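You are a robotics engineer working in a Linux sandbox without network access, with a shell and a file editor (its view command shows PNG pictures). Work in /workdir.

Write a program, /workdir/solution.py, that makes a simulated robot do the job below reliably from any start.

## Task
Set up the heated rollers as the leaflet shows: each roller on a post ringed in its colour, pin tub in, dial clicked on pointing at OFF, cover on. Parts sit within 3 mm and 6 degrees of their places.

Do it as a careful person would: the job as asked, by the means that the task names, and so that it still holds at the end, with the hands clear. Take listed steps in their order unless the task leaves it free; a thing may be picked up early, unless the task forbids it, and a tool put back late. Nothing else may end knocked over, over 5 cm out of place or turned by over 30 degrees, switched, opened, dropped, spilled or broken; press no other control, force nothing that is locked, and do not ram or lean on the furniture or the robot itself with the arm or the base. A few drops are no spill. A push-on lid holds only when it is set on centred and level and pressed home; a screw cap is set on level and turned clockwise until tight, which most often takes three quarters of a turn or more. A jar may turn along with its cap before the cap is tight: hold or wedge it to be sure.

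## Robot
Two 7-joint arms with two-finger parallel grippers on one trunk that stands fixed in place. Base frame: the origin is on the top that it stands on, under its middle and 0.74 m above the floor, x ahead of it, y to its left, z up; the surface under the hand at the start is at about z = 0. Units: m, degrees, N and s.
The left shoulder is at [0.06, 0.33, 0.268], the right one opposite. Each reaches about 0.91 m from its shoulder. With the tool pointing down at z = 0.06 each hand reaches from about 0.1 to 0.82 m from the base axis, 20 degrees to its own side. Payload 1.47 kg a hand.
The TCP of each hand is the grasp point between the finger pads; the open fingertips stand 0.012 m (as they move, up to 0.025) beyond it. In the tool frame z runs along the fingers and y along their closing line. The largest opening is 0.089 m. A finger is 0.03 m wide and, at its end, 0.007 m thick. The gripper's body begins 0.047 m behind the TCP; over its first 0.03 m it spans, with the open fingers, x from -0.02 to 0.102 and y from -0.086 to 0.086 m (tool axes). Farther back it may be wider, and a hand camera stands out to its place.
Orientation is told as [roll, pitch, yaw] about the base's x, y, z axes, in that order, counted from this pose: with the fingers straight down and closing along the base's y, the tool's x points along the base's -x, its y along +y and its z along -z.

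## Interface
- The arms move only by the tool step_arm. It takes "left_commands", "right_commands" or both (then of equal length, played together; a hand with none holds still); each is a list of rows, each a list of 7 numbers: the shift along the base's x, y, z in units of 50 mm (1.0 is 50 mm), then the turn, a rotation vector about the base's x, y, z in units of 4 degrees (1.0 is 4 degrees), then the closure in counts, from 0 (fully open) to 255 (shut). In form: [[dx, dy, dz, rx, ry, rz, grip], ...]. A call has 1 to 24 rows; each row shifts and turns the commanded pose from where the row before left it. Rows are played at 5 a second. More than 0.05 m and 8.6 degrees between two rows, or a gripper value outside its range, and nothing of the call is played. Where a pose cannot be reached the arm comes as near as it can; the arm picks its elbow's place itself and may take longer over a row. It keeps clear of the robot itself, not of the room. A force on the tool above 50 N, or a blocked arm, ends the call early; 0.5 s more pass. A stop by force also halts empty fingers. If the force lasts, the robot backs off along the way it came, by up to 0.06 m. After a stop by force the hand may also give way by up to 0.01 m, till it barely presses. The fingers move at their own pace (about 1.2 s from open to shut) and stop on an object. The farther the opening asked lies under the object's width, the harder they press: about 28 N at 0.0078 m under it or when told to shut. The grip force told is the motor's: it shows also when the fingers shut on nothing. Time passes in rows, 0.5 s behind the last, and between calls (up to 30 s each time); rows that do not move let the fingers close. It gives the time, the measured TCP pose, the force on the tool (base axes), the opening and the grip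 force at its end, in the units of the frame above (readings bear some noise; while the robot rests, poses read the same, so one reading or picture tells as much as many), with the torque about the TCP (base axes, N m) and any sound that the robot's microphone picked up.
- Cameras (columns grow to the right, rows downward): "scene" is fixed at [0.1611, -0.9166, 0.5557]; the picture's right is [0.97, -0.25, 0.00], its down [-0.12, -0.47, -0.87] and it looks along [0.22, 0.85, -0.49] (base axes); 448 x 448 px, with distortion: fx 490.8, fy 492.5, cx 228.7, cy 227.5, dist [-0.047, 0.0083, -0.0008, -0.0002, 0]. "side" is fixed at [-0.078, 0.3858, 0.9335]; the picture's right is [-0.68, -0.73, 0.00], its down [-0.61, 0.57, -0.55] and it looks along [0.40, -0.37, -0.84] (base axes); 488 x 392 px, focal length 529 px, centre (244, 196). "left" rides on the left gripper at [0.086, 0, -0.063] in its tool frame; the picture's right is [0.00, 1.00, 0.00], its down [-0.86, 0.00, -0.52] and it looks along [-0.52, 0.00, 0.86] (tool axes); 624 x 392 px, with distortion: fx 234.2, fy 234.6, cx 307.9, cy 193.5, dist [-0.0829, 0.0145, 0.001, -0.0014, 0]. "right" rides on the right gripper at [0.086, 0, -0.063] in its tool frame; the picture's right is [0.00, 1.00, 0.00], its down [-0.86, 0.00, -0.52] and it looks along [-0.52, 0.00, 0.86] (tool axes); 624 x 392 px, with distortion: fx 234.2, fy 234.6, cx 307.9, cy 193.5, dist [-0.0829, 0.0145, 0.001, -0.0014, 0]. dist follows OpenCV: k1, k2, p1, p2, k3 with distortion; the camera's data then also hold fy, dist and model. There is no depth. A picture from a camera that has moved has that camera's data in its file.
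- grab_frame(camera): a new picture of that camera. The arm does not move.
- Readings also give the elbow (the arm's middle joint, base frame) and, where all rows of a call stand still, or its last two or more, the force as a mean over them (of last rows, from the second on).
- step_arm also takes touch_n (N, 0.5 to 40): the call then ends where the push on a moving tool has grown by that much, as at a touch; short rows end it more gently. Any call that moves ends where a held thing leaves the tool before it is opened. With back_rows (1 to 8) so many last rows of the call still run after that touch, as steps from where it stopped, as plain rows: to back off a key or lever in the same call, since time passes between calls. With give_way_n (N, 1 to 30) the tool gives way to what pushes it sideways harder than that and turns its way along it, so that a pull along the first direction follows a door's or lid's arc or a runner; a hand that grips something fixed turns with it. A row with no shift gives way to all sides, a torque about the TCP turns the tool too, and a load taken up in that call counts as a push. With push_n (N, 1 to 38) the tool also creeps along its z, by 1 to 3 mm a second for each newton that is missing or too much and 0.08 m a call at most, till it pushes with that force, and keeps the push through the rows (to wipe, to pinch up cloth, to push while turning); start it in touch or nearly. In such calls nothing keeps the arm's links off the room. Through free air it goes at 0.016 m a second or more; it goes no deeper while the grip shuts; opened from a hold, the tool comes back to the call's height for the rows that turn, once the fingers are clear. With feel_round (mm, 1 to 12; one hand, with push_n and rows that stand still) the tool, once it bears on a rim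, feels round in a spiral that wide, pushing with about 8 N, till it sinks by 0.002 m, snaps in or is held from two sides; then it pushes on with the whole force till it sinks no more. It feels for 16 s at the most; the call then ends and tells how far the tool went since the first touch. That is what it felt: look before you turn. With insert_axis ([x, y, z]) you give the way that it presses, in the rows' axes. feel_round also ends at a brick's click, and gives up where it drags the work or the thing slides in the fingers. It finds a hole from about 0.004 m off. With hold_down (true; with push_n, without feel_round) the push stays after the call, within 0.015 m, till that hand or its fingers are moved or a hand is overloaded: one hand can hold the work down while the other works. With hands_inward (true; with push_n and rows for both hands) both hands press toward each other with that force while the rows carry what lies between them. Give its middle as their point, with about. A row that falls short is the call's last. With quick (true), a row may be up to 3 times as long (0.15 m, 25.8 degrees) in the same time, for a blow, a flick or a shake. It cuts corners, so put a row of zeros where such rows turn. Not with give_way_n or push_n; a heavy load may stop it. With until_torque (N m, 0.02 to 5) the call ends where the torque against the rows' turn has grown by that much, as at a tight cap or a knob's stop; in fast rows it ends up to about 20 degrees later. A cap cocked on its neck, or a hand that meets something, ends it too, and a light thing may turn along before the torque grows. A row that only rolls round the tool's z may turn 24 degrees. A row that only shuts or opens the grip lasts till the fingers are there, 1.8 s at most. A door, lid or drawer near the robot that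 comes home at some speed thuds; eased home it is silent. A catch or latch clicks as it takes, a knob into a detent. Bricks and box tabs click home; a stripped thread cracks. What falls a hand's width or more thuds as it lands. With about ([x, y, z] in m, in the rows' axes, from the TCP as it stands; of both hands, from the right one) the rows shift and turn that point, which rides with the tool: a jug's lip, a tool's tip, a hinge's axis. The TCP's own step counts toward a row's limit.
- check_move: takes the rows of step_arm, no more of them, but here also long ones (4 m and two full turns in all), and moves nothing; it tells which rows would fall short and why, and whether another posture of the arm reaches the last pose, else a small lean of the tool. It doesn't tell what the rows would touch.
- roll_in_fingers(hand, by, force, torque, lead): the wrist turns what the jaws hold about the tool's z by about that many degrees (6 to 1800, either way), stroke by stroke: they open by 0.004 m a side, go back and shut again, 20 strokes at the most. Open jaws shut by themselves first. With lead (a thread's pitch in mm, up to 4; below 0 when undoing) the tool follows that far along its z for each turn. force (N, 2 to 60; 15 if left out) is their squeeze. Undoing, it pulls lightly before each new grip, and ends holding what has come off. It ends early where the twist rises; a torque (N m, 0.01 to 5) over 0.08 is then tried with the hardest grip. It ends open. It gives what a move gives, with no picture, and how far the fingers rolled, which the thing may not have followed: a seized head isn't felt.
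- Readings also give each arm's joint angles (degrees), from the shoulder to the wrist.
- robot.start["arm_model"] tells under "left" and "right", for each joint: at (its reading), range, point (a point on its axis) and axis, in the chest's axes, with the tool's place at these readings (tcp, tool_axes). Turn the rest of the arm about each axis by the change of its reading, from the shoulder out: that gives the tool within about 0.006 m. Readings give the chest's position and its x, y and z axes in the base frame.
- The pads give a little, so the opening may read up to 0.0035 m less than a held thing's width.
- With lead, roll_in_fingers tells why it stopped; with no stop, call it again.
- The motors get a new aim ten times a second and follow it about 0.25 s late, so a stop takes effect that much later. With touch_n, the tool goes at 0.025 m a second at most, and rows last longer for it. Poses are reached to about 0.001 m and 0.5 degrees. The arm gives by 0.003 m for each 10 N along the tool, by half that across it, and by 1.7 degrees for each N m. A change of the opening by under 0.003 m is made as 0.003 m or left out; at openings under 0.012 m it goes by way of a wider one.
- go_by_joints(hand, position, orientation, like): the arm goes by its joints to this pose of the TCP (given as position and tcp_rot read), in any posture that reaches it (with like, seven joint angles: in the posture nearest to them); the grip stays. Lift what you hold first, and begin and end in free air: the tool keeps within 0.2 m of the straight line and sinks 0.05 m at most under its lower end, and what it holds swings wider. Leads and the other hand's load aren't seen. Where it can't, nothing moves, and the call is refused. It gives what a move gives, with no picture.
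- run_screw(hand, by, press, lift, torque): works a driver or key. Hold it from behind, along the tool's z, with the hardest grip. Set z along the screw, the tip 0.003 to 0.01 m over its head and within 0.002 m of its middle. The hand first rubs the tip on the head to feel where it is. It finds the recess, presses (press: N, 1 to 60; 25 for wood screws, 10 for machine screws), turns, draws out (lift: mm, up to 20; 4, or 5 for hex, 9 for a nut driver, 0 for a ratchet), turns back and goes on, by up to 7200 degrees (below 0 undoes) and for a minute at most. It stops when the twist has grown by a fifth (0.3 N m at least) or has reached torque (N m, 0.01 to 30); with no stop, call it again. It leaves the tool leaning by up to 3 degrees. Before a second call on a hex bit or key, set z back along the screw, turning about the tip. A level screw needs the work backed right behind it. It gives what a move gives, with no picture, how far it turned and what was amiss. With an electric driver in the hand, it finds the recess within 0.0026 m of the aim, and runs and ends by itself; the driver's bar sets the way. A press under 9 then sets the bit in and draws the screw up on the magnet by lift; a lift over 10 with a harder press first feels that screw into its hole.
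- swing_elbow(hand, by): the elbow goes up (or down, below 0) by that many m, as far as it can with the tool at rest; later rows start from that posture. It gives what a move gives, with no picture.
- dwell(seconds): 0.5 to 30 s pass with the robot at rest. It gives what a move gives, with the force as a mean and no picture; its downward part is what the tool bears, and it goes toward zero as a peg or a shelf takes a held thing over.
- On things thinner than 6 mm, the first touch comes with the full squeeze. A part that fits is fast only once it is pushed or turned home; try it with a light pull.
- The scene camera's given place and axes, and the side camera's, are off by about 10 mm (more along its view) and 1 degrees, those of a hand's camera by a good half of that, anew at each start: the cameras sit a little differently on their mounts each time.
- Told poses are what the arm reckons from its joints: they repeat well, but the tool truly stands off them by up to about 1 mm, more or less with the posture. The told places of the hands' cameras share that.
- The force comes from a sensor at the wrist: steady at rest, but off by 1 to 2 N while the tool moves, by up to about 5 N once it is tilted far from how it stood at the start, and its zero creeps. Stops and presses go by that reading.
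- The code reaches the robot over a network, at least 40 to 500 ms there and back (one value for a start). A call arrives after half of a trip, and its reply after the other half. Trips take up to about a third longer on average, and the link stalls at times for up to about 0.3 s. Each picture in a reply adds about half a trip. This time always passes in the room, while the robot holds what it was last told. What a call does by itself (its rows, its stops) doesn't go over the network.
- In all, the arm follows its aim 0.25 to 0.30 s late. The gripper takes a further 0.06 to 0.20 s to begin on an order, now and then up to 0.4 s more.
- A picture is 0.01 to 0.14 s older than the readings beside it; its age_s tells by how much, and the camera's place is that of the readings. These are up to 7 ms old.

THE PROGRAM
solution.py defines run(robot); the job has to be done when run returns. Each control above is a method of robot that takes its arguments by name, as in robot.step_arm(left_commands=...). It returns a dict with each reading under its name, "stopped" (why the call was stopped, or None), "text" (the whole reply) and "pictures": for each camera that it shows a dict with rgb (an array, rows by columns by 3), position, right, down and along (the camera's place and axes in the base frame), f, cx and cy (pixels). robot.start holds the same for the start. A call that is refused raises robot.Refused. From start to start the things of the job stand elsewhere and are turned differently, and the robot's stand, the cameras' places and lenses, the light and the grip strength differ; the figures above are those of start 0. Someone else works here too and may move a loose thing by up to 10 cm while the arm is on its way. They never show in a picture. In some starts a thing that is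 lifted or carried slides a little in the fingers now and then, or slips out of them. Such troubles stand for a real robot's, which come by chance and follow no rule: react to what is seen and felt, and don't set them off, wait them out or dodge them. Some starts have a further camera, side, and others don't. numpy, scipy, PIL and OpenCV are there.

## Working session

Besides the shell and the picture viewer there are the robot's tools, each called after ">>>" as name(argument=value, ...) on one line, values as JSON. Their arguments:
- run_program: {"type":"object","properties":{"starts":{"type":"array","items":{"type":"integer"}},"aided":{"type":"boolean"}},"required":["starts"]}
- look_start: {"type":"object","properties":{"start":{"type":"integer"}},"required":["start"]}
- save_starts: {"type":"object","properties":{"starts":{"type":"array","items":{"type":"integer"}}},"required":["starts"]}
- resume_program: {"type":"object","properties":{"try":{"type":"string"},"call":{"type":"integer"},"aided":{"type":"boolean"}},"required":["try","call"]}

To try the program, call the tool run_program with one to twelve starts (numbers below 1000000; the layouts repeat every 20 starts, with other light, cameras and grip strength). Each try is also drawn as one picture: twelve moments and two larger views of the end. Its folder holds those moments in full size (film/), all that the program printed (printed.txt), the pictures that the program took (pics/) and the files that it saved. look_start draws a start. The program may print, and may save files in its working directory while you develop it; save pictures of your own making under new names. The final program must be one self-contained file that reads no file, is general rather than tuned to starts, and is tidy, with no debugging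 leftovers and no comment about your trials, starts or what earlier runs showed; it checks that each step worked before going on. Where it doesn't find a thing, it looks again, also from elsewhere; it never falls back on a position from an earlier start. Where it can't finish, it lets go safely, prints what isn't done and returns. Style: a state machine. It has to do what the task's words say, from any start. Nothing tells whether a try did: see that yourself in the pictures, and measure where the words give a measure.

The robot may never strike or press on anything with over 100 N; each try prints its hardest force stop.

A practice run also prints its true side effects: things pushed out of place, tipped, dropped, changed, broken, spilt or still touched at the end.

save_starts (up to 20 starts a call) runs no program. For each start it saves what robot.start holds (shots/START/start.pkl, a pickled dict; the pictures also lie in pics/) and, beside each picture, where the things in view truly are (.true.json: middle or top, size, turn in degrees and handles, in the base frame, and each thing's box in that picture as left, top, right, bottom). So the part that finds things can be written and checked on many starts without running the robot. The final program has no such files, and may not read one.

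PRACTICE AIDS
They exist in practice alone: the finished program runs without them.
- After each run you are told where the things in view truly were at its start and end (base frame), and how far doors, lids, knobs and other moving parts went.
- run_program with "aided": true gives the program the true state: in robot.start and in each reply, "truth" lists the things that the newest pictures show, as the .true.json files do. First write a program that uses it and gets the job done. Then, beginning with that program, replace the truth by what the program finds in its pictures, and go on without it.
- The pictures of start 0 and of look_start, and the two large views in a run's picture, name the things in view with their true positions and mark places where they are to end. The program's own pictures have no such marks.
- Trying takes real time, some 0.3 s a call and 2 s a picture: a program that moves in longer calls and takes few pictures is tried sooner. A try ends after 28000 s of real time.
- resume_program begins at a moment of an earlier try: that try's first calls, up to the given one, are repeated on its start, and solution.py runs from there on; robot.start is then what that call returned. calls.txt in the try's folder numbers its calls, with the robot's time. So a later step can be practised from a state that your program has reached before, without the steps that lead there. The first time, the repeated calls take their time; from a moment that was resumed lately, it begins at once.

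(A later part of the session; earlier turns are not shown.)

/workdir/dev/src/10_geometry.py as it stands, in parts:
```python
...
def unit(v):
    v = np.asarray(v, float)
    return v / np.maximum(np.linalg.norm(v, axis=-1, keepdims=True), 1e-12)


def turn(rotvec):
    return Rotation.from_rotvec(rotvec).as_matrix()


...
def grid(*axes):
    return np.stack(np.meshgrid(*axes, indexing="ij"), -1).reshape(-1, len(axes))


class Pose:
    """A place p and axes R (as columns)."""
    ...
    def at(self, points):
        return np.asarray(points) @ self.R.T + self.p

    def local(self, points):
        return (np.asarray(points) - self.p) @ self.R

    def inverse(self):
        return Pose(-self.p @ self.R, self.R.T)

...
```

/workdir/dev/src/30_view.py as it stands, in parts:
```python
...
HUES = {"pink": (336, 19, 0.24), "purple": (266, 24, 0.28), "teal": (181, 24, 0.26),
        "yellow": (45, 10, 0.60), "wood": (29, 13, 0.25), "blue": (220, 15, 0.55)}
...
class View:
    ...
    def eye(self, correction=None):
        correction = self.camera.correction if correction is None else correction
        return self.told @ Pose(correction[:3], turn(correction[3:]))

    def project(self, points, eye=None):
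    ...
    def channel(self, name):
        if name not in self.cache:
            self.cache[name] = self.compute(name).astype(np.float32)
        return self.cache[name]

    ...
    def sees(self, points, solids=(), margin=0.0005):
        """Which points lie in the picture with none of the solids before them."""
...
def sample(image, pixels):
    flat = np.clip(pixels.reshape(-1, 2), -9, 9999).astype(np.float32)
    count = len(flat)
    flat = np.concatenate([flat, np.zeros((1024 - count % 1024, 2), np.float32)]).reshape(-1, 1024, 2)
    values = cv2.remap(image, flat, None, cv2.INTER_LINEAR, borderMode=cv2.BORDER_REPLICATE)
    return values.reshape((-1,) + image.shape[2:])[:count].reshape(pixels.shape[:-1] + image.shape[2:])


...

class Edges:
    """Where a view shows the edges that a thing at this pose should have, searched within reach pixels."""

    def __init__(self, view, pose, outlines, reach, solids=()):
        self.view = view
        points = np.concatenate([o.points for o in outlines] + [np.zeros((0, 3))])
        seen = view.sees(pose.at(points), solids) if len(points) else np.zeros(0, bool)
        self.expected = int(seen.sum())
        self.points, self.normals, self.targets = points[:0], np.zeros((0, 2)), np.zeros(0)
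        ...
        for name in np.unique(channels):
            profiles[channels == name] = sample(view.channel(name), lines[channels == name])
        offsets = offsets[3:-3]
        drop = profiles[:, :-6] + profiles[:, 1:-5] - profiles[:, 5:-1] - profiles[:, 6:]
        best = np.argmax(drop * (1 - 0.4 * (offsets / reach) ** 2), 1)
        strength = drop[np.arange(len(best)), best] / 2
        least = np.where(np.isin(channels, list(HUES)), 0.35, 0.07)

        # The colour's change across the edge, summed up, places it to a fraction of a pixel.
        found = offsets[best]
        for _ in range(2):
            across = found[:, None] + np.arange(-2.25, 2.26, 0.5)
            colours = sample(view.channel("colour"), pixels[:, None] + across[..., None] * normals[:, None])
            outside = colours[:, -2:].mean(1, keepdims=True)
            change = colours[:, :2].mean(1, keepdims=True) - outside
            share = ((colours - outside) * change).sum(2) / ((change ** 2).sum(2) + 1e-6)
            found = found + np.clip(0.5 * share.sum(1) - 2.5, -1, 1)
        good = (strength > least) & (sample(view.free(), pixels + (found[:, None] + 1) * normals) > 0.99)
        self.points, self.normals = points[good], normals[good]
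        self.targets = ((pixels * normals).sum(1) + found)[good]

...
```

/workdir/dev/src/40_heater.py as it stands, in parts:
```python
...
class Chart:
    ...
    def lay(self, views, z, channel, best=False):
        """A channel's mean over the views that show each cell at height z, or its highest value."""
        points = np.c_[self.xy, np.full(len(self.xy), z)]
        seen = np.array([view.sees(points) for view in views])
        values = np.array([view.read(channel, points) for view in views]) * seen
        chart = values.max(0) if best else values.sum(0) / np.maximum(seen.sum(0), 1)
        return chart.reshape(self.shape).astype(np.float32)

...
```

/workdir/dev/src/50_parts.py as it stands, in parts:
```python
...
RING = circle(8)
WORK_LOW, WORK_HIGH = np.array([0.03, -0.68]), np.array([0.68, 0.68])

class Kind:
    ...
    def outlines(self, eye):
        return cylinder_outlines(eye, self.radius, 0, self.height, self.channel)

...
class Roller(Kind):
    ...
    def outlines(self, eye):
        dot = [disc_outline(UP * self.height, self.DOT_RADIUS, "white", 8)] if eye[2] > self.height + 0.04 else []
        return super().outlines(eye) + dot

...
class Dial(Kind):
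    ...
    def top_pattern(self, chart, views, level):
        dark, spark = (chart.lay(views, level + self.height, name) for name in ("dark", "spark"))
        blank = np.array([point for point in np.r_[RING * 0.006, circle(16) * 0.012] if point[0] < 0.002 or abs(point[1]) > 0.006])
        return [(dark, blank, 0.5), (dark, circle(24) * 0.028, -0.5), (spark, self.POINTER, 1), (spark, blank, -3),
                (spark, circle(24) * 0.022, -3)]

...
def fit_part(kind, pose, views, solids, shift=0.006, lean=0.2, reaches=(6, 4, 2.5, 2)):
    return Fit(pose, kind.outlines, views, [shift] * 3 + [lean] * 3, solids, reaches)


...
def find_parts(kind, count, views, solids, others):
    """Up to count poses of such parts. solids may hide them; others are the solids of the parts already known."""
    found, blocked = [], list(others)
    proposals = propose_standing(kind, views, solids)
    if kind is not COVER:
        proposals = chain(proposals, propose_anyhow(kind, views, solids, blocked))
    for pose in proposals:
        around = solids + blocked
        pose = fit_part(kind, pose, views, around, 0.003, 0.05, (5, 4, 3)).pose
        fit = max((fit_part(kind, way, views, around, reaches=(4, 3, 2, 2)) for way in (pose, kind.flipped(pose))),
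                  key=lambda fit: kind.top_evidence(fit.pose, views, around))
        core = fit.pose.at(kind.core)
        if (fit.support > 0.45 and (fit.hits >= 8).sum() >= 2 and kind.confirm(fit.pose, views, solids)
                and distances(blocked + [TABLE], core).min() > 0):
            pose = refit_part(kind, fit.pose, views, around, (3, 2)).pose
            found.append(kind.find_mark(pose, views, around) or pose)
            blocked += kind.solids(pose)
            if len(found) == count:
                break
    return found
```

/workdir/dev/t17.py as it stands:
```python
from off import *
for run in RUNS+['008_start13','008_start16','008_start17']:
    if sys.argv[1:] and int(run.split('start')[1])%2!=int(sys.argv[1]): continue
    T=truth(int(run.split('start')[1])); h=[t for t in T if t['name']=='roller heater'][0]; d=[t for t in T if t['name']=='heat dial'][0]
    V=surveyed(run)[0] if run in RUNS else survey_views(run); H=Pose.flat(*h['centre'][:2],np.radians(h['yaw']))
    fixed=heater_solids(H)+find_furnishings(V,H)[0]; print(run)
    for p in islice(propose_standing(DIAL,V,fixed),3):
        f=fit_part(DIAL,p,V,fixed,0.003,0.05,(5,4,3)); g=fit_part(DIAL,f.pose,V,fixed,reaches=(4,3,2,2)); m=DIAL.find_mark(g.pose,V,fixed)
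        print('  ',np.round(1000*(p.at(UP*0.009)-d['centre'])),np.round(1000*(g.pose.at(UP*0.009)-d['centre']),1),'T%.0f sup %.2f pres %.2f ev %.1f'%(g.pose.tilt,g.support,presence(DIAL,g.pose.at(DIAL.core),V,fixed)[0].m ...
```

View /workdir/view/a.png

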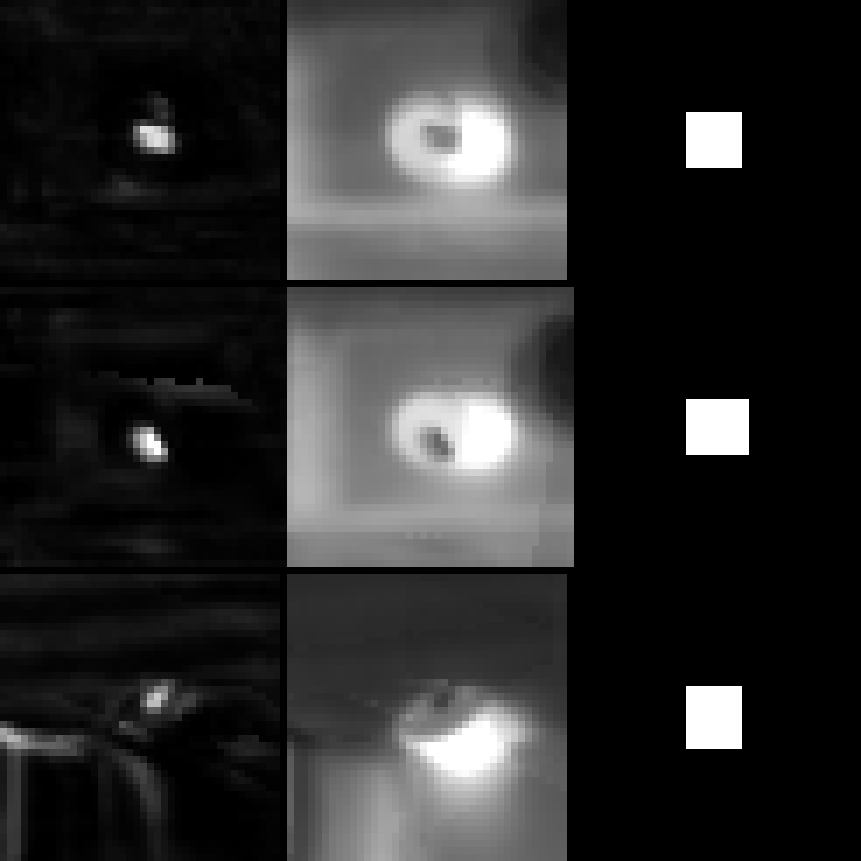

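```bash
cd /workdir/dev; python - <<'E'
p='src/30_view.py'; s=open(p).read()
a=s.index("class Edges:"); b=s.index("        # The colour's change across")
s=s[:a]+'''class Silhouette:
    """The points of a thing's outlines that a view should show, with their pixels and the way out across them."""

    def __init__(self, view, pose, outlines, solids=()):
        self.view = view
        points, tangents, outward = (np.concatenate([getattr(o, name) for o in outlines])
                                     for name in ("points", "tangents", "outward"))
        seen = view.sees(pose.at(points), solids)
        self.points, self.channels = points[seen], np.concatenate([[o.channel] * len(o.points) for o in outlines])[seen]
        self.least = np.where(np.isin(self.channels, list(HUES)), 0.35, 0.07)
        self.pixels, ahead, beyond = view.project(pose.at([points, points + 1e-4 * tangents, points + 1e-4 * outward]))[:, seen]
        self.normals = unit((ahead - self.pixels)[:, ::-1] * (1, -1))
        self.normals *= np.where(((beyond - self.pixels) * self.normals).sum(1) < 0, -1, 1)[:, None]

    def read(self, pixels):
        """Each point's channel at its row of pixels."""
        values = np.zeros(pixels.shape[:2])
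        for name in np.unique(self.channels):
            values[self.channels == name] = sample(self.view.channel(name), pixels[self.channels == name])
        return values

    def contrast(self, points):
        """How sharp the outline is in the picture, for each of several places of its points."""
        pixels, out = self.view.project(points).transpose(1, 0, 2), 1.5 * self.normals[:, None]
        drop = self.read(pixels - out) - self.read(pixels + out)
        return np.clip(drop / (2.5 * self.least[:, None]), -0.5, 1).sum(0)


def search(pose, outlines, views, steps, solids=(), pivot=None):
    """The pose at which the views show the sharpest outline, of those that these steps of the pivot give."""
    frame = pose @ (pivot or Pose(R=pose.R.T))
    turns, scores = turn(steps[:, 3:]), -0.01 * np.linalg.norm(steps, axis=1)
    for view in views:
        silhouette = Silhouette(view, pose, outlines(pose.local(view.eye().p)), solids)
        points = frame.local(pose.at(silhouette.points))
        scores += silhouette.contrast(frame.at(points @ turns.transpose(0, 2, 1) + steps[:, None, :3]))
    best = scores.argmax()
    return frame @ Pose(steps[best, :3], turns[best]) @ frame.inverse() @ pose


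def span(half, step):
    return np.arange(-half, half + step / 2, step)


class Edges:
    """Where a view shows the edges that a thing at this pose should have, searched within reach pixels."""

    def __init__(self, view, pose, outlines, reach, solids=()):
        silhouette = Silhouette(view, pose, outlines, solids)
        points, pixels, normals = silhouette.points, silhouette.pixels, silhouette.normals
        self.view, self.expected = view, len(points)

        offsets = span(reach + 1.5, 0.5)
        profiles = silhouette.read(pixels[:, None] + offsets[:, None] * normals[:, None])
        offsets = offsets[3:-3]
        drop = profiles[:, :-6] + profiles[:, 1:-5] - profiles[:, 5:-1] - profiles[:, 6:]
        best = np.argmax(drop * (1 - 0.4 * (offsets / reach) ** 2), 1)
        strong = drop[np.arange(len(best)), best] / 2 > silhouette.least

'''+s[b:]
s=s.replace("good = (strength > least) & (","good = strong & (")
s=s.replace("found[:, None] + np.arange(-2.25, 2.26, 0.5)","found[:, None] + span(2.25, 0.5)")
open(p,'w').write(s)
p='src/50_parts.py'; s=open(p).read()
s=s.replace('''dark, spark = (chart.lay(views, level + self.height, name) for name in ("dark", "spark"))''','''dark, spark = chart.lay(views, level + self.height / 2, "dark"), chart.lay(views, level + self.height, "spark")''')
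s=s.replace('''        pose = fit_part(kind, pose, views, around, 0.003, 0.05, (5, 4, 3)).pose
''','''        pose = search(pose, kind.outlines, views, NEARBY, around)
        pose = fit_part(kind, pose, views, around, 0.003, 0.05, (5, 4, 3)).pose
''')
s=s.replace("WORK_LOW, WORK_HIGH =","NEARBY = grid(span(0.012, 0.0015), span(0.012, 0.0015), *[[0]] * 4)\nWORK_LOW, WORK_HIGH =")
open(p,'w').write(s)
E
sed -i 's/f=fit_part(DIAL,p,V/f=fit_part(DIAL,search(p,DIAL.outlines,V,NEARBY,fixed),V/; s/,3):$/,2):/' t17.py
(OMP_NUM_THREADS=1 python t17.py 0 > o1.txt 2>&1 &  OMP_NUM_THREADS=1 python t17.py 1 > o2.txt 2>&1; wait); cat o1.txt o2.txt
```

```text
004_start0
   [-3.  3. -2.] [-0.2 -0.  -2.2] T3 sup 0.76 pres 0.94 ev 4.3 87.5
   [  96. -135.   36.] [ 110.1 -131.3   29.8] T3 sup 0.38 pres 0.24 ev 1.6 26.0
004_start2
   [ 1. -1. -2.] [-1.6  1.8 -1. ] T4 sup 0.64 pres 0.92 ev 4.8 88.5
   [ 106. -151.   36.] [ 119.8 -149.8   41.5] T6 sup 0.30 pres 0.50 ev 1.9 None
005_start4
   [ 2.  2. -2.] [-1.4  1.3 -1.4] T5 sup 0.76 pres 0.98 ev 1.9 86.7
   [128. -64.  36.] [124.9 -53.8  39.6] T28 sup 0.49 pres 0.63 ev 0.6 164.8
004_start14
   [ 155. -115.   36.] [ 164.  -109.6   39.2] T18 sup 0.38 pres 0.63 ev 1.4 40.6
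   [-1.  2. -2.] [ 0.5  1.3 -0.3] T2 sup 0.81 pres 0.83 ev 2.6 89.8
008_start16
   [-0.  1. -2.] [-1.3  0.1 -1.7] T2 sup 0.88 pres 0.99 ev 1.6 90.5
   [147. -65.  36.] [134.8 -62.8  36. ] T30 sup 0.49 pres 0.53 ev 1.1 -169.4
005_start1
   [-1. -1. -2.] [-2.   0.5  0.6] T4 sup 0.65 pres 0.95 ev 4.1 88.1
   [  98. -127.   36.] [  95.6 -134.9   34.6] T5 sup 0.20 pres 0.24 ev 0.0 None
005_start3
   [ 1. 10. -2.] [-0.2  2.1  0.3] T2 sup 0.78 pres 0.92 ev 1.6 90.3
   [ 103. -104.   36.] [113.1 -93.6  39.3] T1 sup 0.20 pres 0.52 ev 1.0 91.9
004_start5
   [156. -68.  38.] [170.6 -60.2  36.2] T11 sup 0.35 pres 0.43 ev 1.4 92.9
   [ 3.  4. -0.] [ 1.9  1.4 -0.5] T25 sup 0.80 pres 0.65 ev 0.5 88.4
008_start13
   [ 2.  8. -2.] [-4.9 -1.4 -0.6] T8 sup 0.58 pres 0.96 ev 3.3 91.0
   [ 104. -121.   36.] [ 106.  -115.7   37.9] T15 sup 0.34 pres 0.63 ev 0.0 -46.8
008_start17
   [ 2.  0. -2.] [-1.9  1.3 -1.8] T6 sup 0.68 pres 0.98 ev 3.6 87.6
   [125. -87.  36.] [133.8 -77.5  41. ] T19 sup 0.41 pres 0.75 ev 1.2 -170.7
```

```bash
cd /workdir/dev; ls -la . src; wc -l src/*.py; cat build.py debug.py order.py
```

```text
.:
total 280
drwxr-xr-x 3 agent agent 4096 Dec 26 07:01 .
drwxr-xr-x 8 agent agent 4096 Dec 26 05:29 ..
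-rw-r--r-- 1 agent agent 2065 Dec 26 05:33 base.py
-rw-r--r-- 1 agent agent  301 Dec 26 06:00 build.py
-rw-r--r-- 1 agent agent  613 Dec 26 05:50 cal2_004_start0.pkl
-rw-r--r-- 1 agent agent  613 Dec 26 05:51 cal2_004_start14.pkl
-rw-r--r-- 1 agent agent  613 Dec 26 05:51 cal2_004_start2.pkl
-rw-r--r-- 1 agent agent  613 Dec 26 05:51 cal2_004_start5.pkl
-rw-r--r-- 1 agent agent  613 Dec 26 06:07 cal2_005_start1.pkl
-rw-r--r-- 1 agent agent  613 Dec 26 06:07 cal2_005_start3.pkl
-rw-r--r-- 1 agent agent  613 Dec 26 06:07 cal2_005_start4.pkl
-rw-r--r-- 1 agent agent  407 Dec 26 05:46 cal_0.pkl
-rw-r--r-- 1 agent agent  407 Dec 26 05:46 cal_14.pkl
-rw-r--r-- 1 agent agent  407 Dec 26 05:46 cal_2.pkl
-rw-r--r-- 1 agent agent  407 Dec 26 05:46 cal_5.pkl
-rw-r--r-- 1 agent agent 3513 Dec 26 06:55 debug.py
-rw-r--r-- 1 agent agent 2838 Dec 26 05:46 dims.py
-rw-r--r-- 1 agent agent 1811 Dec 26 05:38 go.py
-rw-r--r-- 1 agent agent 1756 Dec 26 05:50 h.pkl
-rw-r--r-- 1 agent agent 1955 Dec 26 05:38 kin.py
-rw-r--r-- 1 agent agent  655 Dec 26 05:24 mont.py
-rw-r--r-- 1 agent agent  791 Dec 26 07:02 o1.txt
-rw-r--r-- 1 agent agent  789 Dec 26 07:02 o2.txt
-rw-r--r-- 1 agent agent 7096 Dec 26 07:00 off.py
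-rw-r--r-- 1 agent agent  173 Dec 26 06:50 order.py
-rw-r--r-- 1 agent agent 1127 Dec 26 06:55 probe_ref.py
-rw-r--r-- 1 agent agent 1432 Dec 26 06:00 probe_survey.py
-rw-r--r-- 1 agent agent  371 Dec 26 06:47 sh.py
drwxr-xr-x 2 agent agent 4096 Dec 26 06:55 src
-rw-r--r-- 1 agent agent 1016 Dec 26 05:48 t1.py
-rw-r--r-- 1 agent agent  616 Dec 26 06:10 t10.py
-rw-r--r-- 1 agent agent  739 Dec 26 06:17 t11.py
-rw-r--r-- 1 agent agent 2433 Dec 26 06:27 t12.py
-rw-r--r-- 1 agent agent 1064 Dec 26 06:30 t13.py
-rw-r--r-- 1 agent agent 1468 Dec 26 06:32 t14.py
-rw-r--r-- 1 agent agent  761 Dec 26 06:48 t15.py
-rw-r--r-- 1 agent agent 1066 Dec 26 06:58 t16.py
-rw-r--r-- 1 agent agent 1048 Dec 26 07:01 t17.py
-rw-r--r-- 1 agent agent  732 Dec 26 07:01 t18.py
-rw-r--r-- 1 agent agent 1909 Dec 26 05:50 t2.py
-rw-r--r-- 1 agent agent  548 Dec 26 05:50 t3.py
-rw-r--r-- 1 agent agent 1024 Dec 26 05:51 t4.py
-rw-r--r-- 1 agent agent 1349 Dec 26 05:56 t5.py
-rw-r--r-- 1 agent agent 1273 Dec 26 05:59 t6.py
-rw-r--r-- 1 agent agent  205 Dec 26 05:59 t7.py
-rw-r--r-- 1 agent agent  584 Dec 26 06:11 t8.py
-rw-r--r-- 1 agent agent 1348 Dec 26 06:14 t9.py
-rw-r--r-- 1 agent agent 1500 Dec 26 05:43 vis0.py
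-rw-r--r-- 1 agent agent 8891 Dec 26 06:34 world_004_start0.pkl
-rw-r--r-- 1 agent agent 9131 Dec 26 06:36 world_004_start14.pkl
-rw-r--r-- 1 agent agent 8747 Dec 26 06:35 world_004_start2.pkl
-rw-r--r-- 1 agent agent 8643 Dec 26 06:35 world_004_start5.pkl
-rw-r--r-- 1 agent agent 9755 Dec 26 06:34 world_005_start1.pkl
-rw-r--r-- 1 agent agent 8843 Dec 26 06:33 world_005_start3.pkl
-rw-r--r-- 1 agent agent 8291 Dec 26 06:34 world_005_start4.pkl

src:
total 116
drwxr-xr-x 2 agent agent  4096 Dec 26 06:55 .
drwxr-xr-x 3 agent agent  4096 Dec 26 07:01 ..
-rw-r--r-- 1 agent agent   187 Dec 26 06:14 00_head.py
-rw-r--r-- 1 agent agent  5326 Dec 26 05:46 10_geometry.py
-rw-r--r-- 1 agent agent  2555 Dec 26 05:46 20_gripper.py
-rw-r--r-- 1 agent agent 15781 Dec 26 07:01 30_view.py
-rw-r--r-- 1 agent agent  6578 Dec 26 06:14 40_heater.py
-rw-r--r-- 1 agent agent  4010 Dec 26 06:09 45_room.py
-rw-r--r-- 1 agent agent 15141 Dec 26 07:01 50_parts.py
-rw-r--r-- 1 agent agent 13774 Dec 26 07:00 60_arm.py
-rw-r--r-- 1 agent agent  4536 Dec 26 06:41 70_world.py
-rw-r--r-- 1 agent agent  7833 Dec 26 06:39 75_plan.py
-rw-r--r-- 1 agent agent 12817 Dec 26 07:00 80_job.py
    8 src/00_head.py
  156 src/10_geometry.py
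   59 src/20_gripper.py
  318 src/30_view.py
  130 src/40_heater.py
   72 src/45_room.py
  308 src/50_parts.py
  257 src/60_arm.py
   87 src/70_world.py
  149 src/75_plan.py
  285 src/80_job.py
 1829 total
import sys,glob
out=''.join(open(f).read() for f in sorted(glob.glob('/workdir/dev/src/*.py'))).rstrip()+'\n'
for extra in sys.argv[1:]: out+='\n\n'+open('/workdir/dev/'+extra).read()
open('/workdir/solution.py','w').write(out); compile(out,'solution.py','exec'); print(len(out.splitlines()),'lines')
import pickle, time, sys, traceback
_log=open('log.txt','w'); _n=[0]; _clock=[0.0]
np.set_printoptions(precision=4,suppress=True,linewidth=200)
def log(*a):
    print('[%.0f]'%_clock[0],*a,file=_log,flush=True)
STATES=[n for n in list(vars(Job))[list(vars(Job)).index('clear_table_top'):] if not n.startswith('__')]
_look=Arm.look
def look(self,*a,**k):
    v=_look(self,*a,**k); _n[0]+=1
    pic=dict(rgb=v.rgb,position=v.told.p,right=v.told.R[:,0],down=v.told.R[:,1],along=v.told.R[:,2],f=v.focal[0],fy=v.focal[1],cx=v.centre[0],cy=v.centre[1],dist=v.dist)
    pickle.dump(dict(pic=pic,side=self.side,tool=(v.tool.p,v.tool.R),opening=v.opening,posture=self.posture,correction=v.camera.correction),open('w%03d.pkl'%_n[0],'wb'))
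    log('LOOK',_n[0],self.side,sys._getframe(1).f_code.co_name); return v
Arm.look=look
class Spy:
    def __init__(s,r): s._r=r; s.start=r.start; s.Refused=r.Refused
    def __getattr__(s,name):
        f=getattr(s._r,name)
        def call(**k):
            try: r=f(**k)
            except s.Refused as e: log('REFUSED',name,k if name=='go_by_joints' else '',e); raise
            _clock[0]=r.get('clock',_clock[0])
            if 'truth' in r and name=='grab_frame': pickle.dump(r['truth'],open('t%03d.pkl'%(_n[0]+1),'wb'))
            side=k.get('hand') or ('left' if 'left_commands' in k else 'right')
            if name=='check_move':
                if any('short' in x for x in r): log('check',r['text'][:300])
            elif name!='grab_frame':
                rows=k.get(side+'_commands',[]); o={a:b for a,b in k.items() if a not in(side+'_commands','hand','position','orientation','like')}
                extra={a:b for a,b in r.items() if not a.startswith(('left_','right_','chest','head')) and a not in('text','pictures','truth','clock','stopped','stops so far') and 'allow' not in a}
                if name=='go_by_joints': extra['like_off']=round(float(np.abs(np.array(k['like'])-r[side+'_joint angles']).max()),1)
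                if name=='go_by_joints' or np.abs(np.array(rows)[:,:6]).max()>0 or o or extra or rows[0][6]!=getattr(Spy,'g',0):
                    log(' ',name[:4],side[0],len(rows),o or '',r[side+'_position'],r[side+'_tcp_rot'],'F',r[side+'_contact_force'],'w',r[side+'_gripper_width'],np.round(r[side+'_joint angles']).astype(int).tolist() if name=='go_by_joints' else '',r['stopped'] or '',extra or '')
                if rows: Spy.g=rows[0][6]
            return r
        return call
_run=run
def run(robot):
    try: _run(Spy(robot))
    except Exception: log(traceback.format_exc()); raise
def dump(job,name):
    w=job.world; P=lambda p:p and (p.p,p.R); B=lambda b:(P(b.pose),b.half)
    S=lambda p:(KINDS.index(p.kind),P(p.pose),p.kind.seats.index(p.seat) if p.seat else None,p.sure)
    pl=job.plan
    pickle.dump(dict(heater=P(w.heater),furn=[B(b) for b in w.furnishings],boards=[B(b) for b in w.boards],spots=w.spots,parts=[S(p) for p in w.parts],
      arms=[(a.posture,P(a.pose),a.opening) for a in job.arms],arm=job.arms.index(job.arm),holding=job.holding,
      plan=pl and dict(part=w.parts.index(pl.part) if pl.part in w.parts else None,arm=job.arms.index(pl.arm),hold=P(pl.hold),tool=P(pl.contact.tool),top=P(pl.contact.top),posture=pl.contact.posture,goal=S(pl.goal))),open(name+'.pkl','wb'))
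_k=[0]
def _wrap(name):
    f=getattr(Job,name)
    def g(self):
        _k[0]+=1; dump(self,'s%03d'%_k[0]); log('STATE',name,'s%03d'%_k[0]); return f(self)
    g.__name__=name; setattr(Job,name,g)
for _name in STATES: _wrap(_name)
_choose=Job.choose
def choose(self):
    global KINDS
    old=KINDS; KINDS=[TUB,DIAL]+ROLLERS+[COVER]
    try: return _choose(self)
    finally: KINDS=old
Job.choose=choose
```

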